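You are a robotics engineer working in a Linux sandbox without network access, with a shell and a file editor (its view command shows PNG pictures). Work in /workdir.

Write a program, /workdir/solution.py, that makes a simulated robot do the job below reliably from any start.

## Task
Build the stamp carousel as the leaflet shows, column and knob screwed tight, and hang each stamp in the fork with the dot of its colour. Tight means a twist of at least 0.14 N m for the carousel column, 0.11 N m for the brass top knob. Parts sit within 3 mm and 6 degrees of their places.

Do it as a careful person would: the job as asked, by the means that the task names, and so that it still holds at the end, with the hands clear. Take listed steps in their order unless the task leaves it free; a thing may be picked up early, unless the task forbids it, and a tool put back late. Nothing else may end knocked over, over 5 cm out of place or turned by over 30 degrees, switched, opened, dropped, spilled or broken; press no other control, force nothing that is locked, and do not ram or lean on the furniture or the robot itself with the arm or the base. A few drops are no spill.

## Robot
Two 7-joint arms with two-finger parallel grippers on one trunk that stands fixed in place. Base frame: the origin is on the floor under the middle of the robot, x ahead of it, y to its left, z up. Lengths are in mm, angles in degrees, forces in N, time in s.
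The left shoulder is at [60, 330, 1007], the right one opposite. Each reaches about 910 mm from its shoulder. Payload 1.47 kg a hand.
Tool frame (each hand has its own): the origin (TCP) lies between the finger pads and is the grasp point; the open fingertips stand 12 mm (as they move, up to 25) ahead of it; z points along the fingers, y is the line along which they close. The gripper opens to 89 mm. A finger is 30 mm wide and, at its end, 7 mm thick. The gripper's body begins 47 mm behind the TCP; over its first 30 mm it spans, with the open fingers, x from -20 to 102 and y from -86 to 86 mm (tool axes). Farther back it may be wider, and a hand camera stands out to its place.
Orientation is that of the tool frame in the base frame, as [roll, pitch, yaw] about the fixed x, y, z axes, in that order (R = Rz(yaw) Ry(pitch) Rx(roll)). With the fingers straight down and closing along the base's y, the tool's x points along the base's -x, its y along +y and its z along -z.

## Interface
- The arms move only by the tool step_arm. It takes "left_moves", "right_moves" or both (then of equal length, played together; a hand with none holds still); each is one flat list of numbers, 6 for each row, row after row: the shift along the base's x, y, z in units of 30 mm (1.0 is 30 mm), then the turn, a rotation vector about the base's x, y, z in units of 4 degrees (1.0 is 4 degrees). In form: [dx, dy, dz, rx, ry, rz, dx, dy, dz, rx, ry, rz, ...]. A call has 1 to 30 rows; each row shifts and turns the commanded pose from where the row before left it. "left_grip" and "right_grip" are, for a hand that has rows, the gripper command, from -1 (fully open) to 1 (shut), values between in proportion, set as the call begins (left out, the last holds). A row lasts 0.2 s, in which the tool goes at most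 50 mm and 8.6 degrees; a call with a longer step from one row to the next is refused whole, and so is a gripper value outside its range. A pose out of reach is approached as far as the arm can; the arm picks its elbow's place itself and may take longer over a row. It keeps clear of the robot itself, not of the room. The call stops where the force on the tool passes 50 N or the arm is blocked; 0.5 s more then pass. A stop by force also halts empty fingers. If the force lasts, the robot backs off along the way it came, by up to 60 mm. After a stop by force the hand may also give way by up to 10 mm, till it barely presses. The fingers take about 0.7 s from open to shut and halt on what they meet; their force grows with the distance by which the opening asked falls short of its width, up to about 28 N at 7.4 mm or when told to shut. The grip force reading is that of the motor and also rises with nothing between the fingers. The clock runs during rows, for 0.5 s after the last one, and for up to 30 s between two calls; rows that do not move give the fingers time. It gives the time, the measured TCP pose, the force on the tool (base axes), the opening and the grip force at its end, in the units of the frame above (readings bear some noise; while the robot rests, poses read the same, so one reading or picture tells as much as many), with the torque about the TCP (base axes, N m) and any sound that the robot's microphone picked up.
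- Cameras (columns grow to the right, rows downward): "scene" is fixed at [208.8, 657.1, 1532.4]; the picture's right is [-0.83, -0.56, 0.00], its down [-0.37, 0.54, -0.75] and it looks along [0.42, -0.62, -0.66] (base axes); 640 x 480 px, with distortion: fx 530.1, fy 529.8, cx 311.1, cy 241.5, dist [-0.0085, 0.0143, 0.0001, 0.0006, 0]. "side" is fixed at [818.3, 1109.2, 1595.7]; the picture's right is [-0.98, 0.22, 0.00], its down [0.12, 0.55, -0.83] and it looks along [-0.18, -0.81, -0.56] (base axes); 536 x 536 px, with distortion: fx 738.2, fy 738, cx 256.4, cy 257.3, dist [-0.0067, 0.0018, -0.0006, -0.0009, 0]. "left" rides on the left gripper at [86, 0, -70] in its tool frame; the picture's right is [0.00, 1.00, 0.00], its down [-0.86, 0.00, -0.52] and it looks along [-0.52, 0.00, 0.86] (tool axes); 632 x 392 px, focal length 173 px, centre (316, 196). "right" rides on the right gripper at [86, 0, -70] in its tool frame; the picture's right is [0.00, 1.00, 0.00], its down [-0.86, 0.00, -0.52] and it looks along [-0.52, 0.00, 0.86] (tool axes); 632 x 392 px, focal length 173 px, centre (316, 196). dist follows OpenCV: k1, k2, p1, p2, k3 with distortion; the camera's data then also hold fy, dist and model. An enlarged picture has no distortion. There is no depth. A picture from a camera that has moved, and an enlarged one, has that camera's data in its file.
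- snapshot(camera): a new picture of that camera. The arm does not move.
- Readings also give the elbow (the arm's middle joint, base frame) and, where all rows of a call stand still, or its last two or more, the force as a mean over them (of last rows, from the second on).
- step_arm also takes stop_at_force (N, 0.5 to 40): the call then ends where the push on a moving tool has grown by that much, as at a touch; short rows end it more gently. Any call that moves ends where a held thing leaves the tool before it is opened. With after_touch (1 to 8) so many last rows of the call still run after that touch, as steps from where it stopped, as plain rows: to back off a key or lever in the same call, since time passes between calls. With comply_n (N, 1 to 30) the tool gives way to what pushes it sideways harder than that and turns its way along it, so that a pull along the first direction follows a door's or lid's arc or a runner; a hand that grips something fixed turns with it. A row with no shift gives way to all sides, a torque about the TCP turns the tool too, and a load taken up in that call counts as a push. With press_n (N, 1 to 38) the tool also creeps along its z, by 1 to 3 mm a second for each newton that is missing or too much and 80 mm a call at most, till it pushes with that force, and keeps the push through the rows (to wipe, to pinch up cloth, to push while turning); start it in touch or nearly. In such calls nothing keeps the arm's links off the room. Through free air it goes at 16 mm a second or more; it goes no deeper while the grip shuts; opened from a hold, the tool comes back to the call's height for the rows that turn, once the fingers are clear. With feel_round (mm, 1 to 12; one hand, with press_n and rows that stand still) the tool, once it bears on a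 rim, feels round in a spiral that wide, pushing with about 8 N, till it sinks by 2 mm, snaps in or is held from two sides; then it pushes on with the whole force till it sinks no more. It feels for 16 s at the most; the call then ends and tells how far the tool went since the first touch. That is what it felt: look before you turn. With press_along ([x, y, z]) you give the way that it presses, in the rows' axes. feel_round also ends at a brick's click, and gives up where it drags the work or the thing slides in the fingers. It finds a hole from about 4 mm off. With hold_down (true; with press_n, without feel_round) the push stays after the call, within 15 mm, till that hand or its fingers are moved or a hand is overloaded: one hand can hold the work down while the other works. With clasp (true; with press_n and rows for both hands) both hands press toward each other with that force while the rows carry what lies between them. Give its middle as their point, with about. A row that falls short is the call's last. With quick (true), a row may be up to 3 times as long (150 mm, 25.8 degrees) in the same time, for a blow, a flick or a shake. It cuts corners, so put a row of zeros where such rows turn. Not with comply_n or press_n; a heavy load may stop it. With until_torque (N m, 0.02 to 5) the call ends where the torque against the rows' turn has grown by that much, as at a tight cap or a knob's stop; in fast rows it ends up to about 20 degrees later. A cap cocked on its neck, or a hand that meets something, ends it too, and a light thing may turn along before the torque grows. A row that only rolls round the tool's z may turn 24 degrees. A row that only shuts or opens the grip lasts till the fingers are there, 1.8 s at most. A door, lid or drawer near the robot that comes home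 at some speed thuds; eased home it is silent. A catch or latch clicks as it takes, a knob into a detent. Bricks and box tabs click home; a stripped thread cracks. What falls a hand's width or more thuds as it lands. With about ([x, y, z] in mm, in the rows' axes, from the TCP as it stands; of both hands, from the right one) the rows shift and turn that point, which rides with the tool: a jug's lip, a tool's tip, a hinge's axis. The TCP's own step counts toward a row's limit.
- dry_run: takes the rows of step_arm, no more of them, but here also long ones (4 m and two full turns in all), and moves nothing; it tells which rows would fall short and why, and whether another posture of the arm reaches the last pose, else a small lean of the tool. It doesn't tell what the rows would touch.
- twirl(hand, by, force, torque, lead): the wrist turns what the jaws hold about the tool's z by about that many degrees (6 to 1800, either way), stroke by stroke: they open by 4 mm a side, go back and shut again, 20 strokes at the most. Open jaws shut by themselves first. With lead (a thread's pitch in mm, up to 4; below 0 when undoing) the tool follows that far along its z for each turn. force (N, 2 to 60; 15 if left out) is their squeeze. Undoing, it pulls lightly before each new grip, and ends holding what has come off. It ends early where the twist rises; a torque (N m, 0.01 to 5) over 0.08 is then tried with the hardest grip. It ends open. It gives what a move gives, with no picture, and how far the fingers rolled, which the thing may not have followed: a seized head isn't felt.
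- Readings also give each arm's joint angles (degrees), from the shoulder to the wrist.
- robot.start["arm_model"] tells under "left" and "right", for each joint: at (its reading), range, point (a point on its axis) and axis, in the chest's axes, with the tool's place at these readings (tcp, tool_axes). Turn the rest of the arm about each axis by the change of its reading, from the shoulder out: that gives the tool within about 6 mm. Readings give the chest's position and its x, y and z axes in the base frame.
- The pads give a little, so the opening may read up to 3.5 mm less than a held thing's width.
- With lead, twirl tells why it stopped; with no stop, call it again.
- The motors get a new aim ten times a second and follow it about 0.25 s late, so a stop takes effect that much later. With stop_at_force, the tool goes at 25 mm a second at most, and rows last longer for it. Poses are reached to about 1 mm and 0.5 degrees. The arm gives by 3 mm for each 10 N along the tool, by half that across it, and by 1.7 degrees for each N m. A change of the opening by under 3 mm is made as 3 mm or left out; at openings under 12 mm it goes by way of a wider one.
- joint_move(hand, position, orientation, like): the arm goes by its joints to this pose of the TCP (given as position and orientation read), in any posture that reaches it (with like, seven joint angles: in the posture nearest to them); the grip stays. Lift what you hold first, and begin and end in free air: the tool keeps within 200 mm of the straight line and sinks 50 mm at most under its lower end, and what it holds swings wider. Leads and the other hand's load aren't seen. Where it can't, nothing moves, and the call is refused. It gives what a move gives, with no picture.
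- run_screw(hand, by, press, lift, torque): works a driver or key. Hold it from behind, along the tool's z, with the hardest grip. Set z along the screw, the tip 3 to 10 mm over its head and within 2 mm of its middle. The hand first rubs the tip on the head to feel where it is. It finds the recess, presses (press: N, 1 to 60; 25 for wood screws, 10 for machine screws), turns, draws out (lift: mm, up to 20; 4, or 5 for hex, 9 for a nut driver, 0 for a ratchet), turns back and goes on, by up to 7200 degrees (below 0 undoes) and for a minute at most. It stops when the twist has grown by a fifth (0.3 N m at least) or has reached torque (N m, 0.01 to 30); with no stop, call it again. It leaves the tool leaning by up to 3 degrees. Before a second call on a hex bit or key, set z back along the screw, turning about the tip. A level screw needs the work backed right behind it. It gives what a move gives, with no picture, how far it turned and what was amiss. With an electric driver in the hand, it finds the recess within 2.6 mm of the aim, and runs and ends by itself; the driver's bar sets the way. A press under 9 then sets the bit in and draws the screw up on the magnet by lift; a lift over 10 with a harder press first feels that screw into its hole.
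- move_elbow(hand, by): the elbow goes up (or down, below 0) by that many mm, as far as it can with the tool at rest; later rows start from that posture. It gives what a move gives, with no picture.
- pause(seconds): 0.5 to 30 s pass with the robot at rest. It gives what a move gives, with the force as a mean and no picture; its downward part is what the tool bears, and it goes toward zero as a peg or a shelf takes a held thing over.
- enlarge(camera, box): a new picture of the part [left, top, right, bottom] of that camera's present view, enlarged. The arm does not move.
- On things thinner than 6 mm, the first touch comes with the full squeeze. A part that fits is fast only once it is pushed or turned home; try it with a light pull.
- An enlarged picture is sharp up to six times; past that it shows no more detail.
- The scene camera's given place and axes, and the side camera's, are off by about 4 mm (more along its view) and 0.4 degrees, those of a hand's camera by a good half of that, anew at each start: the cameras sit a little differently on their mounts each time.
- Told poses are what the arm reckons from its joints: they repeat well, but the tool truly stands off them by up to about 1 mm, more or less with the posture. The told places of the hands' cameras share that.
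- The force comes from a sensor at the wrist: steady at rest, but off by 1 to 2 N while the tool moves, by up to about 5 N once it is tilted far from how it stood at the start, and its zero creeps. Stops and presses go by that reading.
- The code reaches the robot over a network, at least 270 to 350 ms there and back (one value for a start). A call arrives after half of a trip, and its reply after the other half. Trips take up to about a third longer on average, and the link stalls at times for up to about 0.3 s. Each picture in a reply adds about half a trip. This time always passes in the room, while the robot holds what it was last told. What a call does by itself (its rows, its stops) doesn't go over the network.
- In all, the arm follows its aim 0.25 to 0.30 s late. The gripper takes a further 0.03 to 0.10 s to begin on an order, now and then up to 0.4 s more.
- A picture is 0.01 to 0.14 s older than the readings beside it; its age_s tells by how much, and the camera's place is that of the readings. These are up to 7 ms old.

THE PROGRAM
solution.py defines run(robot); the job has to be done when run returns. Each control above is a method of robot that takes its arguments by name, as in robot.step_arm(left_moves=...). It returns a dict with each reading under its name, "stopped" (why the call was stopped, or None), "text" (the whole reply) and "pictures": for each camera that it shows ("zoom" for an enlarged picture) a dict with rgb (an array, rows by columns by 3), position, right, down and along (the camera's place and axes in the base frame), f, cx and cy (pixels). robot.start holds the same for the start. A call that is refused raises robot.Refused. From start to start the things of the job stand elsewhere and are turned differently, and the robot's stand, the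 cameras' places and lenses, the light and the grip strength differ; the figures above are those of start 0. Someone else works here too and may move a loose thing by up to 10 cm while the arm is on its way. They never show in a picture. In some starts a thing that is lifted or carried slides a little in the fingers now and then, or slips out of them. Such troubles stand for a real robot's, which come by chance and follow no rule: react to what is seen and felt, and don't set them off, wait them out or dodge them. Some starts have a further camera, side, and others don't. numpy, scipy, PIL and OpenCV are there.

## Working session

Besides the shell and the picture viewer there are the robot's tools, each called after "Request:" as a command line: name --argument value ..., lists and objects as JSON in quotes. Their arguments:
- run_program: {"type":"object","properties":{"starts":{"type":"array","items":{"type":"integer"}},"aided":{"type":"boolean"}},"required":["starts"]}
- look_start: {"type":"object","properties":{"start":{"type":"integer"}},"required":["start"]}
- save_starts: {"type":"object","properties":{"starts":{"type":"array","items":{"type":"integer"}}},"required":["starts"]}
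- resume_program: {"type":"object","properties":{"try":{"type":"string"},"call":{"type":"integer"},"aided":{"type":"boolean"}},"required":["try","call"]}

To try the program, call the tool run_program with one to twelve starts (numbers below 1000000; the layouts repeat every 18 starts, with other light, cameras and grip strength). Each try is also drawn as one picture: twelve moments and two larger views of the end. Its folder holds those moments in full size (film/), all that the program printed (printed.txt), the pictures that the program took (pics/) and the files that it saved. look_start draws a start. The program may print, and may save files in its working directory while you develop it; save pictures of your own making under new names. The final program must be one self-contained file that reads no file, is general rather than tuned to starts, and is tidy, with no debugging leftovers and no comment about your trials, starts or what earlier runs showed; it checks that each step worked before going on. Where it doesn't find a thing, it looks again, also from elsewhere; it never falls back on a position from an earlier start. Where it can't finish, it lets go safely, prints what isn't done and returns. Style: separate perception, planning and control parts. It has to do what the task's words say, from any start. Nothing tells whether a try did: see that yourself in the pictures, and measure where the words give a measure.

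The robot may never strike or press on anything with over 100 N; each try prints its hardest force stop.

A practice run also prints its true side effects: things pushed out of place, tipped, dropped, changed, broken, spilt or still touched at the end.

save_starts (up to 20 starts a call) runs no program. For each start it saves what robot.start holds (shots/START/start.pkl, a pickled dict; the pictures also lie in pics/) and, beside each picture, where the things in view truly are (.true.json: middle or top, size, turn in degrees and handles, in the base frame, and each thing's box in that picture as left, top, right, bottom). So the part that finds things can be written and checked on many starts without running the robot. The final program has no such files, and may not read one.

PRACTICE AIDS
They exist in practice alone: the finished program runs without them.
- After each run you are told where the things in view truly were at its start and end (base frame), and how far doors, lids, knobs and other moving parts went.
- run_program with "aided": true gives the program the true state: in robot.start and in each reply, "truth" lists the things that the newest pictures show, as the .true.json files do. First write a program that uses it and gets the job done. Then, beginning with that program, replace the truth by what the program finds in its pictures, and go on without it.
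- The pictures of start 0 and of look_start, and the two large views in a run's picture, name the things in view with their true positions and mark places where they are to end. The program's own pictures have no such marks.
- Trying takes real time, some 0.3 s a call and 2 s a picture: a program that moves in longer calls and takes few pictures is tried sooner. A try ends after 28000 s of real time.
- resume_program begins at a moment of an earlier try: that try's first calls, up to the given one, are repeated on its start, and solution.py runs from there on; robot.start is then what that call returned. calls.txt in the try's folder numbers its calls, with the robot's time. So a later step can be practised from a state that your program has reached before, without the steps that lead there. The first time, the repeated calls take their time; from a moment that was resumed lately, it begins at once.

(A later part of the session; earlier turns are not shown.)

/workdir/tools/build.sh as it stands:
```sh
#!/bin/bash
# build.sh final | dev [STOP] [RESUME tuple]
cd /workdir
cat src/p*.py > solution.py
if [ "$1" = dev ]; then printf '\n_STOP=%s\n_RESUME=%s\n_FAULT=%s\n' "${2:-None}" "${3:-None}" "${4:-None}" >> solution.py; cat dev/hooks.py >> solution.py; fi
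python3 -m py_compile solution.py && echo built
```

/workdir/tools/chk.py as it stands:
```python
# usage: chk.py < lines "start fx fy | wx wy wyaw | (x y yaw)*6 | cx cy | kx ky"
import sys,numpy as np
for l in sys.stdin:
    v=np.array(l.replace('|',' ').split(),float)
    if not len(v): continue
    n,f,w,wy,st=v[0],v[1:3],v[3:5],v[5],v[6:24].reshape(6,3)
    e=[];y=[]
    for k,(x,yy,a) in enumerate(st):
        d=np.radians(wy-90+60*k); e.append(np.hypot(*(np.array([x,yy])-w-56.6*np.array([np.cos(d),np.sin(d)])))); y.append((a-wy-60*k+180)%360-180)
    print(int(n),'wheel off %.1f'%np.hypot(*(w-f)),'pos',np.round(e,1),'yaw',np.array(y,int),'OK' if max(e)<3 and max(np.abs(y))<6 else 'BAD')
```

```bash
cd /workdir && cat src/p2_perception.py | tail -n +331; cat src/p4_control.py
```

```text
                    miss, weight = nearest_edges(picture, paint, picture.project(points), normals, span * scale)
                    now = across(picture, rim, normals, motion)
                    slope = [across(picture, rim, normals, motion + 0.01 * np.eye(6)[k]) - now for k in free]
                    slopes.append(np.array(slope).T / 0.01 / scale[:, None])
                    misses.append(miss / scale)
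                    weights.append(weight)
            slope, miss, weight = np.concatenate(slopes), np.concatenate(misses), np.concatenate(weights)
            change, prior = np.zeros(len(free)), 1 / np.array(doubt, float)[free] ** 2
            for _ in range(6):
                trust = weight / (1 + ((miss - slope @ change) / (span / 4)) ** 2) / 0.5 ** 2
                change = np.linalg.solve(slope.T @ (slope * trust[:, None]) + np.diag(prior),
                                         slope.T @ (trust * miss) - prior * motion[free])
            motion[free] += change
        return moved(motion)


def nearest_edges(picture, paint, pixels, normals, spans):
    """Along each normal: how many pixels off the likeliest edge lies, and a weight for it."""
    spans = np.maximum(spans, 2.0)
    ticks = np.linspace(-1.5, 1.5, 37)
    line = pixels[:, None] + (spans[:, None] * ticks)[..., None] * normals[:, None]
    aside = 1.5 * np.c_[-normals[:, 1], normals[:, 0]][:, None]
    profile = sum(sample(picture.image, line + k * aside) for k in (-1, 0, 1)) / 3
    jump = np.linalg.norm(profile[:, 6:] - profile[:, :-6], axis=2) / np.exp(picture.camera.table_tint[2])
    like = sample(picture.likeness(paint), line - 1.5 * normals[:, None])[:, :-6]
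    ticks = ticks[3:-3]
    peaks = (jump[:, 1:-1] >= jump[:, :-2]) & (jump[:, 1:-1] >= jump[:, 2:])
    merit = (np.sqrt(jump) * (0.15 + like) * np.exp(-ticks ** 2))[:, 1:-1] * peaks
    best, rows = merit.argmax(1) + 1, np.arange(len(pixels))
    before, peak, after = jump[rows, best - 1], jump[rows, best], jump[rows, best + 1]
    between = np.clip(0.5 * (before - after) / np.minimum(before - 2 * peak + after, -1e-9), -1, 1)
    weight = ramp(peak, 0.01, 0.1) * (0.15 + 0.85 * like[rows, best]) * peaks.any(1)
    return (ticks[best] + between * (ticks[1] - ticks[0])) * spans, weight


def around(place, radius):
    return place[0] - radius, place[0] + radius, place[1] - radius, place[1] + radius


def lattice(xs, ys, zs):
    return np.stack(np.meshgrid(xs, ys, zs), -1).reshape(-1, 3)


def grid(radius, step):
    ticks = np.arange(-radius, radius + step / 2, step)
    return lattice(ticks, ticks, 0.0)


def find_leaflet(scene, pictures):
    look = Look(scene, scene.leaflet, pictures)
    stances = [frame((0, 0, TABLE + 4), yaw, LEAFLET_LEAN) for yaw in (-6, -3, 0, 3, 6)]
    found = look.search(stances, (600, 950, -400, 400), 10.0)
    if not found or found[0][0] < 0.3:
        return None
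    _, pose = look.best_turn(found[0][1], np.arange(-3, 3.1, 0.75), grid(12.5, 2.5), partial(look.match, slack=3.0))
    return look.fit(pose, (5, 5, 0, 0, 0, 2), reach=4.0)


def find_foot_roughly(scene, pictures):
    """The foot's pose in pictures of cameras that are not calibrated yet."""
    found = Look(scene, scene.foot, pictures).search([frame(TABLE * UP)], WORK_AREA, 6.0)
    return found[0][1] if found and found[0][0] > 0.3 else None


def calibrate_camera(scene, pictures):
    """Fit the camera's error and the foot's place to views of the foot. Returns whether they agree."""
    camera, looks = pictures[0].camera, [Look(scene, scene.foot, [picture]) for picture in pictures]
    guess = np.r_[np.zeros(6), scene.foot.place[:2]]

    def misses(guess, spots, depth_weight):
        eyes = [picture.tool @ CAMERA_MOUNT @ nudge(guess[:6]) for picture in pictures]
        miss = np.array([carry(inverse(eye), (*guess[6:], TABLE)) for eye in eyes]) - spots
        return miss - (1 - depth_weight) * unit(spots) * dot(miss, unit(spots))

    def strain(guess, *measured):
        return np.r_[misses(guess, *measured).ravel() / 0.2, guess[:6] / (3, 3, 4, 0.3, 0.3, 0.3)]

    # How far off the foot is shows in its size, but only once its rim is followed all round.
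    for radius, depth_weight in ((12, 0.0), (4, 0.0), (0, 0.3), (0, 0.3)):
        poses = [look.best_turn(frame((*guess[6:], TABLE)), (0,), grid(radius, 1.0))[1] for look in looks]
        poses = [look.fit(pose, (3, 3, 10 * depth_weight, 0, 0, 0)) for look, pose in zip(looks, poses)]
        clarity = min(look.clarity(pose)[0] for look, pose in zip(looks, poses))
        spots = np.array([carry(inverse(picture.eye), pose[:3, 3]) for picture, pose in zip(pictures, poses)])
        guess = least_squares(strain, guess, args=(spots, depth_weight), loss="soft_l1", f_scale=3).x
        camera.error = nudge(guess[:6])
    if clarity < 0.4 or np.linalg.norm(misses(guess, spots, depth_weight), axis=1).max() > 3:
        camera.error = np.eye(4)
        return False
    scene.foot.pose = frame((*guess[6:], TABLE))
    return True


def find_resting(scene, part, pictures, area, stance):
    """The (score, pose) of a part that rests on the table in this stance, turned any way."""
    look = Look(scene, part, pictures)
    if 30 < lean_of(stance) < 150:
        rough_yaws, fine_yaws = range(0, 360, 15), range(-12, 13, 3)
    else:
        rough_yaws, fine_yaws = range(0, 180, 45) if part in scene.stamps else (0,), part.yaws
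    step = 3.0 if part.radius < 50 and len(rough_yaws) < 10 else 4.5
    found = look.search([frame(TABLE * UP, yaw) @ stance for yaw in rough_yaws], area, step)
    if not found:
        return 0.0, None
    count, shifts = 2 if len(rough_yaws) < 10 else 8, grid(6, 1.0)
    if part is scene.column:
        count, shifts = 12, grid(24 if len(fine_yaws) == 1 else 10, 1.0)
    poses = [look.best_turn(pose, fine_yaws, shifts)[1] for _, pose in found[:count]]
    pose = look.fit(max(poses, key=look.credit), (3, 3, 0, 0, 0, 8 * (len(fine_yaws) > 1)))
    return look.credit(pose), pose


def find_near(scene, part, pictures, pose, radius, yaws=(0,)):
    """The (score, pose) of a part that may have shifted or turned a little on its level."""
    look = Look(scene, part, pictures)
    pose = look.fit(look.best_turn(pose, yaws, grid(radius, 1.0))[1], (3, 3, 0, 0, 0, 3 * (len(yaws) > 1)))
    return look.clarity(pose)[0], pose


def find_hanging(scene, stamp, picture):
    """The pose of a stamp in its fork, turned as its block and its label are seen to be, if they show clearly."""
    sharpness, pose = Look(scene, stamp, [picture]).square_up(stamp.pose, 90, 4.0)
    if sharpness < 10:
        return stamp.pose
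    return pose @ frame(yaw=180 * (label_evidence(scene, stamp, [picture], pose) < -0.6))


def share_in_view(scene, part, picture):
    return picture.shows(picture.cover(scene, part), carry(part.pose, part.skin)).mean()


def has_gone(scene, part, picture):
    """Whether the part's place is in plain view and shows nothing of it."""
    look, is_plain = Look(scene, part, [picture]), part is scene.column
    if share_in_view(scene, part, picture) <= 0.8 or picture.scale(part.place) < (0.6 if is_plain else 0.42):
        return False
    has_paint = not is_plain and look.colouring(part.pose, grid(3, 3)).max() > 0.3
    return not has_paint and look.clarity(part.pose, grid(4, 1)).max() < 0.3


def find_in_fingers(scene, picture):
    """The (score, grasp) of the held part. It mostly has only spun or sunk; more takes clear evidence."""
    part, grasp = picture.load
    look, before = Look(scene, part, [picture]), picture.tool @ grasp
    held = carry(inverse(grasp), (fingertip(picture.opening) - 9) * UP) * UP
    grip = carry(before, held)
    upright, pivot = frame(grip, yaw_of(picture.tool)), picture.tool @ frame(carry(grasp, held))
    can_spin = len(part.yaws) > 1 and lean_of(before) < 30

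    def rate(pose, shifts):
        change = carry(pose, part.corners[::5]) + shifts[:, None] - carry(before, part.corners[::5])
        change = np.linalg.norm(change, axis=2).max(1)
        return look.clarity(pose, shifts) - 0.05 * ramp(change, 1.5, 4) - 0.003 * change

    def shifts_of(xs, ys, zs):
        return lattice(xs, ys, zs) @ upright[:3, :3].T

    spins = range(-18, 19, 2) if can_spin else (0,)
    score, pose = look.best_turn(before, spins, shifts_of(0, (-0.5, 0, 0.5), np.arange(-22, 2, 0.5)), rate)
    swings = [pivot @ frame(pitch=swing) @ inverse(pivot) @ pose for swing in np.arange(-20, 21, 2)]
    shifts = shifts_of(np.arange(-6, 7), (-1, 0, 1), np.arange(-8, 9))
    swung_score, swung = best_of(look.best_turn(each, (0,), shifts, rate) for each in swings)
    if swung_score > max(1.4 * score, 0.4):
        pose = look.fit(swung, (0.7, 0.3, 0.7, 0.3, 1.0, 3.0 * can_spin), pivot)
        score = look.clarity(pose)[0]
    else:
        pose = look.fit(pose, (0, 0.5, 1.0, 0.5, 0.5, 2.0 * can_spin), upright)
        sunk, spun = (carry(pose, held) - grip) * UP, yaw_of(pose @ inverse(before)) * can_spin
        score, pose = look.clarity(pose)[0], frame(grip + sunk, spun) @ frame(-grip) @ before
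    if can_spin and part in scene.stamps:
        pose = look.square_up(pose, 25)[1]
    return score, inverse(picture.tool) @ pose


def find_dangling(scene, picture):
    """The (score, grasp) of a column that hangs by its pin, swung any way between the fingertips."""
    look, options = Look(scene, scene.column, [picture]), []
    for swing in range(-50, 51, 2):
        pivot = picture.tool @ frame(FINGERTIP * UP, pitch=swing)
        shifts = lattice(np.arange(-13, 14), 0, np.arange(16) + abs(swing) / 6) @ pivot[:3, :3].T
        score, pose = look.best_turn(pivot @ frame(COLUMN_SHOULDER * UP, roll=180), (0,), shifts)
        options.append((score - 0.0005 * abs(swing), inverse(picture.tool) @ pose))
    return best_of(options)


def label_evidence(scene, stamp, pictures, pose):
    """Above zero if the label is on the -y face of a stamp at this pose, below zero if on the other.

    A label shows by the lack of paint. A shaded one looks black, so on the black stamp its lettering counts."""
    evidence, xs = 0.0, np.linspace(-14, 14, 29)
    for picture, cover in Look(scene, stamp, pictures):
        for side in (-1, 1):
            face = carry(pose, [[(x, STAMP_BLOCK[1] * side, z) for z in (8, 10, 12)] for x in xs])
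            facing = side * pose[:3, 1] @ unit(picture.eye[:3, 3] - face.mean((0, 1)))
            weight = ramp(facing, 0.25, 0.5) * ramp(picture.shows(cover, face).mean(), 0.85, 1.0)
            labelled = ramp(sample(picture.likeness(stamp.paint), picture.project(face)).mean(), 0.4, 0.1)
            plain = 1 - labelled
            if stamp.paint == "black":
                tints = sample(picture.tints, picture.project(face)).reshape(len(xs), -1)
                ripple = (tints - np.polyval(np.polyfit(xs, tints, 1), xs[:, None])).std(0).reshape(3, 3)
                lettered = ramp(np.median(np.linalg.norm(ripple, axis=1)), 0.11, 0.18)
                sharp = ramp(picture.scale(pose[:3, 3]), 1.0, 1.6)
                labelled, plain = max(labelled, lettered * sharp), min(plain, 1 - lettered) * sharp
            evidence += side * weight * (plain - labelled)
    return float(evidence)


def read_dots(scene, pictures, pose):
    """The wheel's pose, turned by sixths so that its dots agree with those seen before; notes their colours."""
    misfits, paints = np.zeros((6, len(COLOURS))), np.array([PAINTS[colour] for colour in COLOURS])
    for picture, cover in Look(scene, scene.wheel, pictures):
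        for k in range(6):
            spot = carry(pose, DOT_RING * heading(60 * k) + grid(2, 2) + (0, 0, PLATE))
            if picture.shows(cover, spot).all():
                tint = np.median(sample(picture.tints, picture.project(spot)), 0) - picture.camera.table_tint
                misfit = np.linalg.norm((tint - paints) * (1, 1, 0.4), axis=1)
                misfits[k] += np.minimum(misfit, 1.5) * min(picture.scale(spot[0]), 2.0)
    sums = [scene.dot_misfits + np.roll(misfits, -k, 0) for k in range(6)]
    sixths = int(np.argmin([total[linear_sum_assignment(total)].sum() + 0.01 * k for k, total in enumerate(sums)]))
    scene.dot_misfits = sums[sixths]
    scene.forks = {COLOURS[colour]: 60.0 * k for k, colour in zip(*linear_sum_assignment(sums[sixths]))}
    return pose @ frame(yaw=60 * sixths)

# ======================================================================================
# Control: one arm's moves, grips and pictures
# ======================================================================================

STILL = [0.0] * 6
SIDE_STIFFNESS = 6.7            # N for each mm that the arm gives across the tool


class Arm:
    def __init__(self, robot, hand, readings):
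        self.robot, self.hand, self.readings = robot, hand, readings
        self.camera = Camera()
        self.load = None        # (part, its frame in the tool's) while something is held
        self.grip_width = 0.0   # the opening with which it is held
        self.aim = self.tool    # the commanded pose, from which the rows count
        model = robot.start["arm_model"][hand]
        self.roll_sense = np.sign(np.dot(model["axis"][6], model["tool_axes"][2]))

    def call(self, control, **arguments):
        try:
            reply = getattr(self.robot, control)(**arguments)
        except self.robot.Refused as refusal:
            raise Trouble("%s was refused: %s" % (control, refusal))
        self.readings.update(reply)
        return reply

    def reading(self, name):
        return np.array(self.readings[self.hand + "_" + name], float)

    @property
    def opening(self):
        return float(self.reading("width"))

    @property
    def tool(self):
        roll, pitch, yaw = self.reading("orientation")
        return frame(self.reading("position"), yaw, pitch, roll)

    @property
    def q(self):
        """The hand's commanded pose, with the azimuth on the turn that the wrist's last joint is on."""
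        q = tool_pose(self.aim)
        guess = bearing(self.hand, q) - self.roll_sense * self.reading("joint angles")[6]
        q[3] = guess + wrap(q[3] - guess)
        return q

    @property
    def view(self):
        return View(self.camera, self.tool, self.opening, self.load)

    def twist(self):
        """The torque on the tool about its own z."""
        return float(self.reading("wrist_torque") @ self.tool[:3, 2])

    def play(self, poses, rests=2, **options):
        """Go through the poses, one a row. Returns why the move was stopped, or None."""
        tools = np.concatenate([self.aim[None], tool_frame(poses)])
        turns = Rotation.from_matrix(tools[1:, :3, :3] @ tools[:-1, :3, :3].transpose(0, 2, 1))
        rows = np.c_[np.diff(tools[:, :3, 3], axis=0) / 30, turns.as_rotvec(degrees=True) / 4].tolist()
        rows += [STILL] * rests
        for first in range(0, len(rows), 30):
            moves = {self.hand + "_moves": [value for row in rows[first:first + 30] for value in row]}
            stopped = self.call("step_arm", **moves, **options)["stopped"]
            if stopped:
                break
        # Single readings scatter more than the arm strays, so they correct the aim only in part.
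        error = inverse(tools[-1]) @ self.tool
        error = np.r_[error[:3, 3], Rotation.from_matrix(error[:3, :3]).as_rotvec(degrees=True)]
        is_astray = stopped or np.linalg.norm(error[:3]) > 3 or np.linalg.norm(error[3:]) > 2
        share = 0.3 + 0.7 * ramp(np.linalg.norm(error[:3]), 0.6, 1.2) if rests == 2 else 0.0
        self.aim = self.tool if is_astray else tools[-1] @ nudge(error * share)
        self.check_load()
        return stopped

    def check_load(self):
        """Fingers that have closed further have lost the part, or hold a thinner piece of it higher up."""
        if not self.load or self.opening > self.grip_width - 5:
            return
        (part, grasp), self.grip_width = self.load, self.opening
        if self.opening > 3 and lean_of(self.tool @ grasp) < 30:
            self.load = part, grasp @ frame(-part.sinkage(self.opening) * UP)
            raise Trouble("the %s slid far in the fingers" % part.name)
        below = on_table(carry(self.tool @ grasp, part.balance * UP))
        self.load, part.pose, part.is_lost = None, frame(below, yaw_of(self.tool @ grasp)), True
        raise Trouble("the %s slipped out of the fingers" % part.name)

    def follow(self, route, stride=36.0):
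        """Go along a route in free air, starting and ending softly."""
        walked = measure(route, stride, 7.0)
        count = int(np.ceil(walked[-1] + 1.5))
        pace = np.minimum(np.minimum(np.arange(1, count + 1), np.arange(count, 0, -1)) / 2.3, 1)
        stopped = self.play(resample(route, walked, walked[-1] * np.cumsum(pace) / pace.sum()))
        if stopped or np.linalg.norm(self.q[:3] - route[-1][:3]) > 6 or abs(wrap(self.q[3] - route[-1][3])) > 4:
            raise Trouble("the %s hand did not get there (%s)" % (self.hand, stopped))

    def line(self, goal, stride):
        start = self.q
        goal = np.r_[goal[:3], start[3] + wrap(goal[3] - start[3]), goal[4]]
        return np.linspace(start, goal, int(measure(np.array([start, goal]), stride, 5.0)[-1]) + 2)

    def move(self, goal, stride=20.0):
        self.follow(self.line(goal, stride), stride)

    def rise(self, height, stride=20.0):
        self.move(within_reach(self.hand, [raised(self.q, height)])[0], stride)

    def feel(self, goal, force=3.0, stride=1.0):
        """Move in a straight line until something is touched. Returns whether it was."""
        line = self.line(goal, stride)
        if not self.play(line[1:], rests=1, stop_at_force=force):
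            return False
        way = unit(line[-1, :3] - line[0, :3])
        self.aim = tool_frame(shifted(np.r_[line[0, :3], line[-1, 3:]], way * (way @ (self.q[:3] - line[0, :3]))))
        return True

    def sink(self, height, free_force):
        """Lower the hand to this height, or as far as it goes, giving way to what pushes it sideways."""
        for _ in range(5):
            if not self.feel(np.r_[self.q[:2], height - 2.5, self.q[3:]], 3.0, 1.2) or self.q[2] < height + 1.5:
                return
            push = (self.reading("force") - free_force) * (1, 1, 0)
            self.play([shifted(self.q, push / SIDE_STIFFNESS)])

    def set_fingers(self, opening):
        command = float(np.clip(1 - 2 * opening / 89, -1, 1))
        self.call("step_arm", **{self.hand + "_moves": STILL, self.hand + "_grip": command})

    def open(self, opening):
        self.load = None
        if abs(self.opening - opening) > 3:
            self.set_fingers(opening)

    def twirl(self, **arguments):
        reply = self.call("twirl", hand=self.hand, **arguments)
        self.aim = self.tool
        return reply

    def lift_elbow(self):
        """Bring the elbow back up if it has drifted aside, where it could meet the furniture."""
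        level = Posture(self.hand, self.q[None]).level[0]
        if abs(np.cross(level, self.reading("elbow") - SHOULDERS[self.hand])[2]) > 45:
            self.call("move_elbow", hand=self.hand, by=150)
            self.aim = self.tool

    @property
    def is_tangled(self):
        return np.abs(self.reading("joint angles")[[0, 2, 4]]).max() > 85

    def untangle(self, q):
        """Go to this pose with the arm's joints near the middle of their ranges; the way must be free air."""
        joints = self.reading("joint angles")
        easy = joints * (0, 0, 0, 1, 0, 1, 0)
        easy[0] = bearing(self.hand, q)
        if np.abs(joints - easy)[[0, 2, 4]].max() > 40:
            angles = Rotation.from_matrix(tool_frame(q)[:3, :3]).as_euler("xyz", degrees=True)
            self.call("joint_move", hand=self.hand, position=[float(x) for x in q[:3]],
                      orientation=angles.tolist(), like=easy.tolist())
            self.aim = self.tool

    def picture(self, points=None, box=None):
        """A picture enlarged on these points or on a box of the camera's view, else the whole view."""
        if points is not None:
            pixels = self.view.project(points)
            low, high = np.clip(pixels.min(0) - 6, 0, PICTURE), np.clip(pixels.max(0) + 6, 0, PICTURE)
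            half = np.array(PICTURE) / 2 * max(((high - low) / PICTURE).max(), 1 / 6)
            middle = np.clip((low + high) / 2, half, PICTURE - half)
            box = np.r_[middle - half, middle + half].round()
        if box is None:
            data = self.call("snapshot", camera=self.hand)["pictures"][self.hand]
        else:
            data = self.call("enlarge", camera=self.hand, box=[int(edge) for edge in box])["pictures"]["zoom"]
        self.check_load()
        return Picture(self.camera, data, self.opening, self.load)
```

```bash
cd /workdir && tools/build.sh final && cp solution.py src_v9/solution_final.txt && grep -n "pickle\|open(\"\|open('\|truth\|TODO\|debug" solution.py; python3 -m pyflakes solution.py 2>/dev/null; md5sum solution.py
```

```text
built
0d245399dd0df1f1570347f4f32d13e3  solution.py
```

Request:
run_program --starts '[126,127,128,129,130,131,132,133,134,135,136,137]' --aided false

```text
start 126: the program ran to its end; ended at 1302 s after 474 calls; force stops 0; side effects: none; picture: runs/030_start126/film.png
truly, at the start (base frame, mm): iron carousel foot middle [675.0, 92.0, 819.0], turned 159.0 degrees; carousel wheel middle [571.0, 346.0, 811.0], turned -111.0 degrees; red office stamp middle [589.0, -125.0, 837.0], turned -68.0 degrees; yellow office stamp middle [521.0, 45.0, 837.0], turned 61.0 degrees; green office stamp middle [586.0, -257.0, 837.0], turned 92.0 degrees; blue office stamp middle [708.0, -124.0, 837.0], turned -100.0 degrees; purple office stamp middle [733.0, -284.0, 837.0], turned 148.0 degrees; black office stamp middle [790.0, -194.0, 837.0], turned -102.0 degrees; carousel column middle [729.0, 321.0, 869.0], turned 5.0 degrees; brass top knob middle [761.0, 393.0, 813.0],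 turned 35.0 degrees
truly, at the end (base frame, mm): iron carousel foot middle [675.0, 93.0, 819.0], turned 159.0 degrees; carousel wheel middle [675.0, 93.0, 940.0], turned -132.0 degrees; red office stamp middle [634.0, 130.0, 916.0], turned -130.0 degrees; yellow office stamp middle [621.0, 76.0, 916.0], turned -73.0 degrees; green office stamp middle [664.0, 39.0, 916.0], turned -10.0 degrees; blue office stamp middle [716.0, 56.0, 916.0], turned 47.0 degrees; purple office stamp middle [729.0, 111.0, 916.0], turned 111.0 degrees; black office stamp middle [686.0, 149.0, 916.0], turned 170.0 degrees; carousel column middle [675.0, 93.0, 894.0], turned -4.0 degrees; brass top knob middle [675.0, 93.0, 966.0], turned 25.0 degrees
truly, parts that move: top tissue drawer slides from 0 (shut) to 336 (open) mm: 0 at the start, 0 to 0 on the way, 0 at the end; third tissue drawer slides from 0 (shut) to 336 (open) mm: 0 at the start, 0 to 0 on the way, 0 at the end; top card drawer slides from 0 (shut) to 336 (open) mm: 0 at the start, 0 to 0 on the way, 0 at the end; third card drawer slides from 0 (shut) to 336 (open) mm: 0 at the start, 0 to 0 on the way, 0 at the end
Trouble: the blue stamp does not hang right
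The carousel is built.

start 127: the program ran to its end; ended at 1111 s after 407 calls; force stops 0; side effects: none; picture: runs/030_start127/film.png
truly, at the start (base frame, mm): iron carousel foot middle [564.0, 144.0, 819.0], turned 4.0 degrees; carousel wheel middle [544.0, 399.0, 811.0], turned 3.0 degrees; red office stamp middle [717.0, -266.0, 837.0], turned -61.0 degrees; yellow office stamp middle [586.0, -14.0, 837.0], turned -32.0 degrees; green office stamp middle [654.0, -170.0, 837.0], turned 91.0 degrees; blue office stamp middle [509.0, -265.0, 837.0], turned -53.0 degrees; purple office stamp middle [565.0, -79.0, 837.0], turned -97.0 degrees; black office stamp middle [475.0, -63.0, 837.0], turned -99.0 degrees; carousel column middle [700.0, 287.0, 869.0], turned -37.0 degrees; brass top knob middle [465.0, 159.0, 813.0], turned -12.0 degrees; stamp carousel leaflet middle [824.0, 31.0, 933.0], turned -87.0 degrees; top tissue drawer middle [598.0, -25.0, 666.0], slid to 0.0 (shut 0.0, open 336.0)
truly, at the end (base frame, mm): iron carousel foot middle [564.0, 144.0, 819.0], turned 3.0 degrees; carousel wheel middle [564.0, 144.0, 940.0], turned 64.0 degrees; red office stamp middle [614.0, 120.0, 916.0], turned 68.0 degrees; yellow office stamp middle [610.0, 176.0, 916.0], turned 125.0 degrees; green office stamp middle [560.0, 201.0, 916.0], turned -175.0 degrees; blue office stamp middle [514.0, 169.0, 916.0], turned -114.0 degrees; purple office stamp middle [518.0, 113.0, 916.0], turned -55.0 degrees; black office stamp middle [567.0, 88.0, 916.0], turned 4.0 degrees; carousel column middle [564.0, 144.0, 894.0], turned -51.0 degrees; brass top knob middle [564.0, 144.0, 966.0], turned -43.0 degrees
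truly, parts that move: top tissue drawer slides from 0 (shut) to 336 (open) mm: 0 at the start, 0 to 0 on the way, 0 at the end; top card drawer slides from 0 (shut) to 336 (open) mm: 0 at the start, 0 to 0 on the way, 0 at the end; third tissue drawer slides from 0 (shut) to 336 (open) mm: 0 at the start, 0 to 0 on the way, 0 at the end; third card drawer slides from 0 (shut) to 336 (open) mm: 0 at the start, 0 to 0 on the way, 0 at the end
The carousel is built.

start 128: the program ran to its end; ended at 1261 s after 463 calls; force stops 0; side effects: none; picture: runs/030_start128/film.png
truly, at the start (base frame, mm): iron carousel foot middle [675.0, -134.0, 819.0], turned 20.0 degrees; carousel wheel middle [645.0, 46.0, 811.0], turned -97.0 degrees; red office stamp middle [700.0, -414.0, 837.0], turned 88.0 degrees; yellow office stamp middle [656.0, -276.0, 837.0], turned 103.0 degrees; green office stamp middle [728.0, -305.0, 837.0], turned 15.0 degrees; blue office stamp middle [556.0, -230.0, 837.0], turned 102.0 degrees; purple office stamp middle [609.0, -394.0, 837.0], turned -97.0 degrees; black office stamp middle [762.0, -408.0, 837.0], turned 86.0 degrees; carousel column middle [765.0, 55.0, 869.0], turned -32.0 degrees; brass top knob middle [695.0, 166.0, 813.0], turned -161.0 degrees
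truly, at the end (base frame, mm): iron carousel foot middle [675.0, -134.0, 819.0], turned 20.0 degrees; carousel wheel middle [675.0, -134.0, 940.0], turned -42.0 degrees; red office stamp middle [638.0, -176.0, 916.0], turned -43.0 degrees; yellow office stamp middle [693.0, -187.0, 916.0], turned 19.0 degrees; green office stamp middle [729.0, -145.0, 916.0], turned 82.0 degrees; blue office stamp middle [713.0, -91.0, 916.0], turned 140.0 degrees; purple office stamp middle [657.0, -80.0, 916.0], turned -160.0 degrees; black office stamp middle [621.0, -123.0, 916.0], turned -102.0 degrees; carousel column middle [675.0, -134.0, 894.0], turned -86.0 degrees; brass top knob middle [675.0, -134.0, 966.0], turned -106.0 degrees
truly, parts that move: top tissue drawer slides from 0 (shut) to 336 (open) mm: 0 at the start, 0 to 0 on the way, 0 at the end; top card drawer slides from 0 (shut) to 336 (open) mm: 0 at the start, 0 to 0 on the way, 0 at the end; third tissue drawer slides from 0 (shut) to 336 (open) mm: 0 at the start, 0 to 0 on the way, 0 at the end; third card drawer slides from 0 (shut) to 336 (open) mm: 0 at the start, 0 to 0 on the way, 0 at the end
The carousel is built.

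start 129: the program ran to its end; ended at 1265 s after 457 calls; force stops 0; side effects: none; picture: runs/030_start129/film.png
truly, at the start (base frame, mm): iron carousel foot middle [635.0, 9.0, 819.0], turned -103.0 degrees; carousel wheel middle [521.0, 196.0, 811.0], turned -94.0 degrees; red office stamp middle [501.0, -100.0, 837.0], turned 30.0 degrees; yellow office stamp middle [552.0, -230.0, 837.0], turned -14.0 degrees; green office stamp middle [647.0, -271.0, 837.0], turned -20.0 degrees; blue office stamp middle [740.0, -239.0, 837.0], turned 115.0 degrees; purple office stamp middle [469.0, 45.0, 837.0], turned 125.0 degrees; black office stamp middle [639.0, -119.0, 837.0], turned -118.0 degrees; carousel column middle [675.0, 300.0, 869.0], turned 31.0 degrees; brass top knob middle [579.0, 311.0, 813.0], turned -70.0 degrees
truly, at the end (base frame, mm): iron carousel foot middle [635.0, 9.0, 819.0], turned -104.0 degrees; carousel wheel middle [634.0, 9.0, 940.0], turned -36.0 degrees; red office stamp middle [601.0, -35.0, 916.0], turned -36.0 degrees; yellow office stamp middle [658.0, -41.0, 916.0], turned 26.0 degrees; green office stamp middle [690.0, 3.0, 916.0], turned 85.0 degrees; blue office stamp middle [668.0, 57.0, 916.0], turned 144.0 degrees; purple office stamp middle [612.0, 62.0, 916.0], turned -156.0 degrees; black office stamp middle [579.0, 16.0, 916.0], turned -97.0 degrees; carousel column middle [635.0, 9.0, 894.0], turned 2.0 degrees; brass top knob middle [635.0, 9.0, 966.0], turned -102.0 degrees
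truly, parts that move: top tissue drawer slides from 0 (shut) to 336 (open) mm: 0 at the start, 0 to 0 on the way, 0 at the end; third tissue drawer slides from 0 (shut) to 336 (open) mm: 0 at the start, 0 to 0 on the way, 0 at the end; top card drawer slides from 0 (shut) to 336 (open) mm: 0 at the start, 0 to 0 on the way, 0 at the end; third card drawer slides from 0 (shut) to 336 (open) mm: 0 at the start, 0 to 0 on the way, 0 at the end
Trouble: the green stamp does not hang right
The carousel is built.

start 130: the program ran to its end; ended at 1352 s after 504 calls; force stops 0; side effects: none; picture: runs/030_start130/film.png
truly, at the start (base frame, mm): iron carousel foot middle [518.0, 159.0, 819.0], turned 121.0 degrees; carousel wheel middle [470.0, 353.0, 811.0], turned -1.0 degrees; red office stamp middle [568.0, -129.0, 837.0], turned 140.0 degrees; yellow office stamp middle [626.0, -33.0, 837.0], turned -90.0 degrees; green office stamp middle [436.0, -83.0, 837.0], turned -120.0 degrees; blue office stamp middle [725.0, -192.0, 837.0], turned -54.0 degrees; purple office stamp middle [421.0, -213.0, 837.0], turned 175.0 degrees; black office stamp middle [393.0, 113.0, 837.0], turned 106.0 degrees; carousel column middle [729.0, 373.0, 869.0], turned -27.0 degrees; brass top knob middle [624.0, 286.0, 813.0], turned -22.0 degrees
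truly, at the end (base frame, mm): iron carousel foot middle [518.0, 159.0, 819.0], turned 121.0 degrees; carousel wheel middle [518.0, 159.0, 940.0], turned -45.0 degrees; red office stamp middle [478.0, 121.0, 916.0], turned -45.0 degrees; yellow office stamp middle [532.0, 105.0, 916.0], turned 15.0 degrees; green office stamp middle [571.0, 144.0, 916.0], turned 75.0 degrees; blue office stamp middle [558.0, 198.0, 916.0], turned 135.0 degrees; purple office stamp middle [503.0, 213.0, 916.0], turned -164.0 degrees; black office stamp middle [464.0, 174.0, 916.0], turned -104.0 degrees; carousel column middle [518.0, 159.0, 894.0], turned -147.0 degrees; brass top knob middle [518.0, 159.0, 965.0], turned 22.0 degrees
truly, parts that move: top tissue drawer slides from 0 (shut) to 336 (open) mm: 0 at the start, 0 to 0 on the way, 0 at the end; top card drawer slides from 0 (shut) to 336 (open) mm: 0 at the start, 0 to 0 on the way, 0 at the end; third tissue drawer slides from 0 (shut) to 336 (open) mm: 0 at the start, 0 to 0 on the way, 0 at the end
The carousel is built.

start 131: the program ran to its end; ended at 1184 s after 420 calls; force stops 0; side effects: none; picture: runs/030_start131/film.png
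truly, at the start (base frame, mm): iron carousel foot middle [621.0, -10.0, 819.0], turned -95.0 degrees; carousel wheel middle [578.0, 172.0, 811.0], turned 89.0 degrees; red office stamp middle [561.0, -188.0, 837.0], turned 28.0 degrees; yellow office stamp middle [652.0, -177.0, 837.0], turned -145.0 degrees; green office stamp middle [632.0, -342.0, 837.0], turned -3.0 degrees; blue office stamp middle [468.0, 69.0, 837.0], turned 102.0 degrees; purple office stamp middle [523.0, -245.0, 837.0], turned 137.0 degrees; black office stamp middle [539.0, -313.0, 837.0], turned 58.0 degrees; carousel column middle [683.0, 173.0, 869.0], turned -14.0 degrees; brass top knob middle [801.0, 284.0, 813.0], turned 83.0 degrees; top card drawer middle [598.0, 465.0, 666.0], slid to 0.0 (shut 0.0, open 336.0)
truly, at the end (base frame, mm): iron carousel foot middle [622.0, -10.0, 819.0], turned -96.0 degrees; carousel wheel middle [622.0, -10.0, 940.0], turned 124.0 degrees; red office stamp middle [669.0, 23.0, 916.0], turned 125.0 degrees; yellow office stamp middle [617.0, 47.0, 916.0], turned -176.0 degrees; green office stamp middle [571.0, 14.0, 916.0], turned -117.0 degrees; blue office stamp middle [575.0, -41.0, 916.0], turned -58.0 degrees; purple office stamp middle [626.0, -66.0, 916.0], turned 4.0 degrees; black office stamp middle [672.0, -33.0, 916.0], turned 66.0 degrees; carousel column middle [622.0, -10.0, 894.0], turned 7.0 degrees; brass top knob middle [622.0, -10.0, 966.0], turned 68.0 degrees
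truly, parts that move: top card drawer slides from 0 (shut) to 336 (open) mm: 0 at the start, 0 to 0 on the way, 0 at the end; top tissue drawer slides from 0 (shut) to 336 (open) mm: 0 at the start, 0 to 0 on the way, 0 at the end; third tissue drawer slides from 0 (shut) to 336 (open) mm: 0 at the start, 0 to 0 on the way, 0 at the end; third card drawer slides from 0 (shut) to 336 (open) mm: 0 at the start, 0 to 0 on the way, 0 at the end
Trouble: the red stamp slipped out of the fingers
The carousel is built.

start 132: the program ran to its end; ended at 1227 s after 450 calls; force stops 0; side effects: none; picture: runs/030_start132/film.png
truly, at the start (base frame, mm): iron carousel foot middle [625.0, 26.0, 819.0], turned -94.0 degrees; carousel wheel middle [604.0, 302.0, 811.0], turned 163.0 degrees; red office stamp middle [605.0, -168.0, 837.0], turned -104.0 degrees; yellow office stamp middle [584.0, 162.0, 837.0], turned -176.0 degrees; green office stamp middle [704.0, -167.0, 837.0], turned -118.0 degrees; blue office stamp middle [673.0, -262.0, 837.0], turned -172.0 degrees; purple office stamp middle [604.0, -242.0, 837.0], turned 117.0 degrees; black office stamp middle [528.0, -91.0, 837.0], turned -120.0 degrees; carousel column middle [734.0, 259.0, 869.0], turned 4.0 degrees; brass top knob middle [629.0, -96.0, 813.0], turned -117.0 degrees
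truly, at the end (base frame, mm): iron carousel foot middle [625.0, 25.0, 819.0], turned -94.0 degrees; carousel wheel middle [625.0, 25.0, 940.0], turned -174.0 degrees; red office stamp middle [617.0, 82.0, 916.0], turned -172.0 degrees; yellow office stamp middle [573.0, 48.0, 916.0], turned -115.0 degrees; green office stamp middle [580.0, -8.0, 916.0], turned -52.0 degrees; blue office stamp middle [631.0, -29.0, 916.0], turned 6.0 degrees; purple office stamp middle [676.0, 4.0, 916.0], turned 68.0 degrees; black office stamp middle [670.0, 59.0, 916.0], turned 126.0 degrees; carousel column middle [625.0, 25.0, 894.0], turned -20.0 degrees; brass top knob middle [625.0, 25.0, 966.0], turned -145.0 degrees
truly, parts that move: top tissue drawer slides from 0 (shut) to 336 (open) mm: 0 at the start, 0 to 0 on the way, 0 at the end; top card drawer slides from 0 (shut) to 336 (open) mm: 0 at the start, 0 to 0 on the way, 0 at the end; third tissue drawer slides from 0 (shut) to 336 (open) mm: 0 at the start, 0 to 0 on the way, 0 at the end; third card drawer slides from 0 (shut) to 336 (open) mm: 0 at the start, 0 to 0 on the way, 0 at the end
The carousel is built.

start 133: the program ran to its end; ended at 1137 s after 398 calls; force stops 0; side effects: none; picture: runs/030_start133/film.png
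truly, at the start (base frame, mm): iron carousel foot middle [504.0, 158.0, 819.0], turned 178.0 degrees; carousel wheel middle [482.0, 366.0, 811.0], turned 135.0 degrees; red office stamp middle [609.0, -173.0, 837.0], turned -96.0 degrees; yellow office stamp middle [431.0, -73.0, 837.0], turned -159.0 degrees; green office stamp middle [496.0, -193.0, 837.0], turned -129.0 degrees; blue office stamp middle [503.0, 25.0, 837.0], turned 75.0 degrees; purple office stamp middle [549.0, -119.0, 837.0], turned 152.0 degrees; black office stamp middle [679.0, -76.0, 837.0], turned -155.0 degrees; carousel column middle [639.0, 351.0, 869.0], turned -4.0 degrees; brass top knob middle [627.0, -1.0, 813.0], turned 131.0 degrees
truly, at the end (base frame, mm): iron carousel foot middle [504.0, 158.0, 819.0], turned 178.0 degrees; carousel wheel middle [504.0, 158.0, 940.0], turned 142.0 degrees; red office stamp middle [538.0, 203.0, 916.0], turned 144.0 degrees; yellow office stamp middle [483.0, 210.0, 916.0], turned -158.0 degrees; green office stamp middle [449.0, 166.0, 916.0], turned -99.0 degrees; blue office stamp middle [470.0, 114.0, 916.0], turned -40.0 degrees; purple office stamp middle [525.0, 106.0, 916.0], turned 22.0 degrees; black office stamp middle [559.0, 151.0, 916.0], turned 85.0 degrees; carousel column middle [504.0, 158.0, 894.0], turned -63.0 degrees; brass top knob middle [504.0, 158.0, 965.0], turned -154.0 degrees
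truly, parts that move: top tissue drawer slides from 0 (shut) to 336 (open) mm: 0 at the start, 0 to 0 on the way, 0 at the end; top card drawer slides from 0 (shut) to 336 (open) mm: 0 at the start, 0 to 0 on the way, 0 at the end; third card drawer slides from 0 (shut) to 336 (open) mm: 0 at the start, 0 to 0 on the way, 0 at the end; third tissue drawer slides from 0 (shut) to 336 (open) mm: 0 at the start, 0 to 0 on the way, 0 at the end
Trouble: the grip on the wheel failed
The carousel is built.

start 134: the program ran to its end; ended at 1389 s after 517 calls; force stops 0; side effects: none; picture: runs/030_start134/film.png
truly, at the start (base frame, mm): iron carousel foot middle [524.0, 93.0, 819.0], turned -77.0 degrees; carousel wheel middle [569.0, 287.0, 811.0], turned 85.0 degrees; red office stamp middle [486.0, -77.0, 837.0], turned 170.0 degrees; yellow office stamp middle [702.0, -259.0, 837.0], turned -145.0 degrees; green office stamp middle [577.0, -253.0, 837.0], turned 170.0 degrees; blue office stamp middle [543.0, -33.0, 837.0], turned 73.0 degrees; purple office stamp middle [673.0, -90.0, 837.0], turned -166.0 degrees; black office stamp middle [564.0, -180.0, 837.0], turned -38.0 degrees; carousel column middle [693.0, 168.0, 869.0], turned 24.0 degrees; brass top knob middle [714.0, 275.0, 813.0], turned -41.0 degrees; top card drawer middle [598.0, 515.0, 666.0], slid to 0.0 (shut 0.0, open 336.0)
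truly, at the end (base frame, mm): iron carousel foot middle [524.0, 93.0, 819.0], turned -77.0 degrees; carousel wheel middle [524.0, 93.0, 940.0], turned 150.0 degrees; red office stamp middle [552.0, 143.0, 916.0], turned 152.0 degrees; yellow office stamp middle [494.0, 142.0, 916.0], turned -149.0 degrees; green office stamp middle [468.0, 93.0, 916.0], turned -91.0 degrees; blue office stamp middle [496.0, 45.0, 916.0], turned -29.0 degrees; purple office stamp middle [551.0, 44.0, 916.0], turned 29.0 degrees; black office stamp middle [579.0, 94.0, 916.0], turned 93.0 degrees; carousel column middle [524.0, 93.0, 894.0], turned 36.0 degrees; brass top knob middle [524.0, 93.0, 966.0], turned 23.0 degrees
truly, parts that move: top card drawer slides from 0 (shut) to 336 (open) mm: 0 at the start, 0 to 0 on the way, 0 at the end; top tissue drawer slides from 0 (shut) to 336 (open) mm: 0 at the start, 0 to 0 on the way, 0 at the end; third tissue drawer slides from 0 (shut) to 336 (open) mm: 0 at the start, 0 to 0 on the way, 0 at the end; third card drawer slides from 0 (shut) to 336 (open) mm: 0 at the start, 0 to 0 on the way, 0 at the end
Trouble: the black stamp slipped out of the fingers
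Trouble: the black stamp slipped out of the fingers
The carousel is built.

start 135: the program ran to its end; ended at 1204 s after 421 calls; force stops 0; side effects: none; picture: runs/030_start135/film.png
truly, at the start (base frame, mm): iron carousel foot middle [523.0, -110.0, 819.0], turned -173.0 degrees; carousel wheel middle [547.0, 148.0, 811.0], turned 121.0 degrees; red office stamp middle [571.0, -336.0, 837.0], turned 77.0 degrees; yellow office stamp middle [684.0, -329.0, 837.0], turned -120.0 degrees; green office stamp middle [624.0, -272.0, 837.0], turned -4.0 degrees; blue office stamp middle [639.0, -73.0, 837.0], turned 178.0 degrees; purple office stamp middle [494.0, -257.0, 837.0], turned 130.0 degrees; black office stamp middle [520.0, -393.0, 837.0], turned -169.0 degrees; carousel column middle [686.0, 193.0, 869.0], turned 11.0 degrees; brass top knob middle [740.0, 229.0, 813.0], turned 106.0 degrees; stamp carousel leaflet middle [809.0, -54.0, 933.0], turned -90.0 degrees; top tissue drawer middle [598.0, -175.0, 666.0], slid to 0.0 (shut 0.0, open 336.0)
truly, at the end (base frame, mm): iron carousel foot middle [523.0, -110.0, 819.0], turned -173.0 degrees; carousel wheel middle [523.0, -110.0, 940.0], turned 163.0 degrees; red office stamp middle [539.0, -55.0, 916.0], turned 164.0 degrees; yellow office stamp middle [484.0, -69.0, 916.0], turned -137.0 degrees; green office stamp middle [468.0, -122.0, 916.0], turned -77.0 degrees; blue office stamp middle [506.0, -163.0, 916.0], turned -20.0 degrees; purple office stamp middle [561.0, -151.0, 916.0], turned 42.0 degrees; black office stamp middle [577.0, -97.0, 916.0], turned 104.0 degrees; carousel column middle [523.0, -110.0, 894.0], turned -59.0 degrees; brass top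 knob middle [523.0, -110.0, 966.0], turned 57.0 degrees
truly, parts that move: top tissue drawer slides from 0 (shut) to 336 (open) mm: 0 at the start, 0 to 0 on the way, 0 at the end; top card drawer slides from 0 (shut) to 336 (open) mm: 0 at the start, 0 to 0 on the way, 0 at the end; third tissue drawer slides from 0 (shut) to 336 (open) mm: 0 at the start, 0 to 0 on the way, 0 at the end; third card drawer slides from 0 (shut) to 336 (open) mm: 0 at the start, 0 to 0 on the way, 0 at the end
The carousel is built.

start 136: the program ran to its end; ended at 1072 s after 374 calls; force stops 0; side effects: none; picture: runs/030_start136/film.png
truly, at the start (base frame, mm): iron carousel foot middle [525.0, -22.0, 819.0], turned -9.0 degrees; carousel wheel middle [561.0, 170.0, 811.0], turned -84.0 degrees; red office stamp middle [496.0, -234.0, 837.0], turned -22.0 degrees; yellow office stamp middle [749.0, -276.0, 837.0], turned -66.0 degrees; green office stamp middle [578.0, -224.0, 837.0], turned 81.0 degrees; blue office stamp middle [626.0, -161.0, 837.0], turned 117.0 degrees; purple office stamp middle [544.0, -160.0, 837.0], turned 2.0 degrees; black office stamp middle [485.0, -347.0, 837.0], turned -173.0 degrees; carousel column middle [683.0, 208.0, 869.0], turned -4.0 degrees; brass top knob middle [431.0, 150.0, 813.0], turned 175.0 degrees
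truly, at the end (base frame, mm): iron carousel foot middle [525.0, -22.0, 819.0], turned -9.0 degrees; carousel wheel middle [524.0, -21.0, 940.0], turned -150.0 degrees; red office stamp middle [496.0, 28.0, 916.0], turned -150.0 degrees; yellow office stamp middle [467.0, -21.0, 916.0], turned -92.0 degrees; green office stamp middle [496.0, -69.0, 916.0], turned -33.0 degrees; blue office stamp middle [553.0, -69.0, 916.0], turned 30.0 degrees; purple office stamp middle [581.0, -20.0, 916.0], turned 91.0 degrees; black office stamp middle [553.0, 28.0, 916.0], turned 149.0 degrees; carousel column middle [525.0, -22.0, 894.0], turned -57.0 degrees; brass top knob middle [525.0, -22.0, 966.0], turned 176.0 degrees
truly, parts that move: top tissue drawer slides from 0 (shut) to 336 (open) mm: 0 at the start, 0 to 0 on the way, 0 at the end; top card drawer slides from 0 (shut) to 336 (open) mm: 0 at the start, 0 to 0 on the way, 0 at the end; third tissue drawer slides from 0 (shut) to 336 (open) mm: 0 at the start, 0 to 0 on the way, 0 at the end; third card drawer slides from 0 (shut) to 336 (open) mm: 0 at the start, 0 to 0 on the way, 0 at the end
The carousel is built.

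start 137: the program ran to its end; ended at 1475 s after 549 calls; force stops 0; side effects: none; picture: runs/030_start137/film.png
truly, at the start (base frame, mm): iron carousel foot middle [587.0, 6.0, 819.0], turned -1.0 degrees; carousel wheel middle [548.0, 190.0, 811.0], turned 8.0 degrees; red office stamp middle [603.0, -205.0, 837.0], turned -86.0 degrees; yellow office stamp middle [595.0, -365.0, 837.0], turned 53.0 degrees; green office stamp middle [527.0, -220.0, 837.0], turned 71.0 degrees; blue office stamp middle [480.0, -86.0, 837.0], turned -90.0 degrees; purple office stamp middle [604.0, -97.0, 837.0], turned 47.0 degrees; black office stamp middle [654.0, -347.0, 837.0], turned -3.0 degrees; carousel column middle [805.0, 199.0, 869.0], turned 3.0 degrees; brass top knob middle [680.0, 105.0, 813.0], turned -24.0 degrees
truly, at the end (base frame, mm): iron carousel foot middle [587.0, 6.0, 819.0], turned -1.0 degrees; carousel wheel middle [587.0, 7.0, 940.0], turned 78.0 degrees; red office stamp middle [641.0, -4.0, 916.0], turned 80.0 degrees; yellow office stamp middle [624.0, 50.0, 916.0], turned 141.0 degrees; green office stamp middle [568.0, 61.0, 916.0], turned -163.0 degrees; blue office stamp middle [532.0, 18.0, 916.0], turned -103.0 degrees; purple office stamp middle [550.0, -35.0, 916.0], turned -42.0 degrees; black office stamp middle [603.0, -46.0, 916.0], turned 21.0 degrees; carousel column middle [587.0, 6.0, 894.0], turned 60.0 degrees; brass top knob middle [587.0, 6.0, 966.0], turned -143.0 degrees
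truly, parts that move: top tissue drawer slides from 0 (shut) to 336 (open) mm: 0 at the start, 0 to 0 on the way, 0 at the end; top card drawer slides from 0 (shut) to 336 (open) mm: 0 at the start, 0 to 0 on the way, 0 at the end; third tissue drawer slides from 0 (shut) to 336 (open) mm: 0 at the start, 0 to 0 on the way, 0 at the end; third card drawer slides from 0 (shut) to 336 (open) mm: 0 at the start, 0 to 0 on the way, 0 at the end
Trouble: the column slid far in the fingers
Trouble: the wheel slipped out of the fingers
Trouble: the yellow stamp slipped out of the fingers
Trouble: the yellow stamp does not hang right
The carousel is built.
```

```bash
cd /workdir && python3 tools/chk.py <<'E'
126 675 93 675 93 -132 634 130 -130 621 76 -73 664 39 -10 716 56 47 729 111 111 686 149 170
127 564 144 564 144 64 614 120 68 610 176 125 560 201 -175 514 169 -114 518 113 -55 567 88 4
128 675 -134 675 -134 -42 638 -176 -43 693 -187 19 729 -145 82 713 -91 140 657 -80 -160 621 -123 -102
129 635 9 634 9 -36 601 -35 -36 658 -41 26 690 3 85 668 57 144 612 62 -156 579 16 -97
130 518 159 518 159 -45 478 121 -45 532 105 15 571 144 75 558 198 135 503 213 -164 464 174 -104
131 622 -10 622 -10 124 669 23 125 617 47 -176 571 14 -117 575 -41 -58 626 -66 4 672 -33 66
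132 625 25 625 25 -174 617 82 -172 573 48 -115 580 -8 -52 631 -29 6 676 4 68 670 59 126
133 504 158 504 158 142 538 203 144 483 210 -158 449 166 -99 470 114 -40 525 106 22 559 151 85
134 524 93 524 93 150 552 143 152 494 142 -149 468 93 -91 496 45 -29 551 44 29 579 94 93
135 523 -110 523 -110 163 539 -55 164 484 -69 -137 468 -122 -77 506 -163 -20 561 -151 42 577 -97 104
136 525 -22 524 -21 -150 496 28 -150 467 -21 -92 496 -69 -33 553 -69 30 581 -20 91 553 28 149
137 587 6 587 7 78 641 -4 80 624 50 141 568 61 -163 532 18 -103 550 -35 -42 603 -46 21
E
md5sum solution.py src_v9/solution_final.txt; for s in 126 131 133 134 137; do echo == $s; cat runs/030_start$s/printed.txt; done; ls runs/030_start137 runs/030_start137/film
```

```text
126 wheel off 0.0 pos [1.4 0.5 1.6 1.4 0.5 1. ] yaw [ 2 -1  2 -1  3  2] OK
127 wheel off 0.0 pos [1.2 1.  0.5 0.9 1.1 1.1] yaw [4 1 1 2 1 0] OK
128 wheel off 0.0 pos [0.9 1.  1.6 0.9 0.5 1.6] yaw [-1  1  4  2  2  0] OK
129 wheel off 1.0 pos [1.8 2.  0.3 2.3 1.6 1.7] yaw [ 0  2  1  0  0 -1] OK
130 wheel off 0.0 pos [2.  0.9 1.7 1.  0.8 0.8] yaw [0 0 0 0 1 1] OK
131 wheel off 0.0 pos [1.4 1.2 0.8 0.7 0.5 2. ] yaw [ 1  0 -1 -2  0  2] OK
132 wheel off 0.0 pos [2.2 0.3 0.8 2.3 2.1 1.1] yaw [ 2 -1  2  0  2  0] OK
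133 wheel off 0.0 pos [0.9 0.5 1.1 1.  0.5 1.4] yaw [ 2  0 -1 -2  0  3] OK
134 wheel off 0.0 pos [1.  1.7 0.6 1.1 1.3 1.9] yaw [ 2  1 -1  1 -1  3] OK
135 wheel off 0.0 pos [1.  0.6 0.7 1.2 0.7 1.2] yaw [ 1  0  0 -3 -1  1] OK
136 wheel off 1.4 pos [0.3 0.4 1.1 1.2 1.1 0.7] yaw [ 0 -2 -3  0  1 -1] OK
137 wheel off 1.0 pos [1.6 1.3 1.5 0.8 0.9 1.7] yaw [ 2  3 -1 -1  0  3] OK
0d245399dd0df1f1570347f4f32d13e3  solution.py
0d245399dd0df1f1570347f4f32d13e3  src_v9/solution_final.txt
== 126
Trouble: the blue stamp does not hang right
The carousel is built.
== 131
Trouble: the red stamp slipped out of the fingers
The carousel is built.
== 133
Trouble: the grip on the wheel failed
The carousel is built.
== 134
Trouble: the black stamp slipped out of the fingers
Trouble: the black stamp slipped out of the fingers
The carousel is built.
== 137
Trouble: the column slid far in the fingers
Trouble: the wheel slipped out of the fingers
Trouble: the yellow stamp slipped out of the fingers
Trouble: the yellow stamp does not hang right
The carousel is built.
runs/030_start137:
calls.txt
film
film.png
pics
printed.txt
solution.py

runs/030_start137/film:
00_0s.png
01_46s.png
02_88s.png
03_124s.png
04_190s.png
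05_277s.png
06_433s.png
07_638s.png
08_962s.png
09_1129s.png
10_1322s.png
11_1475s.png
```

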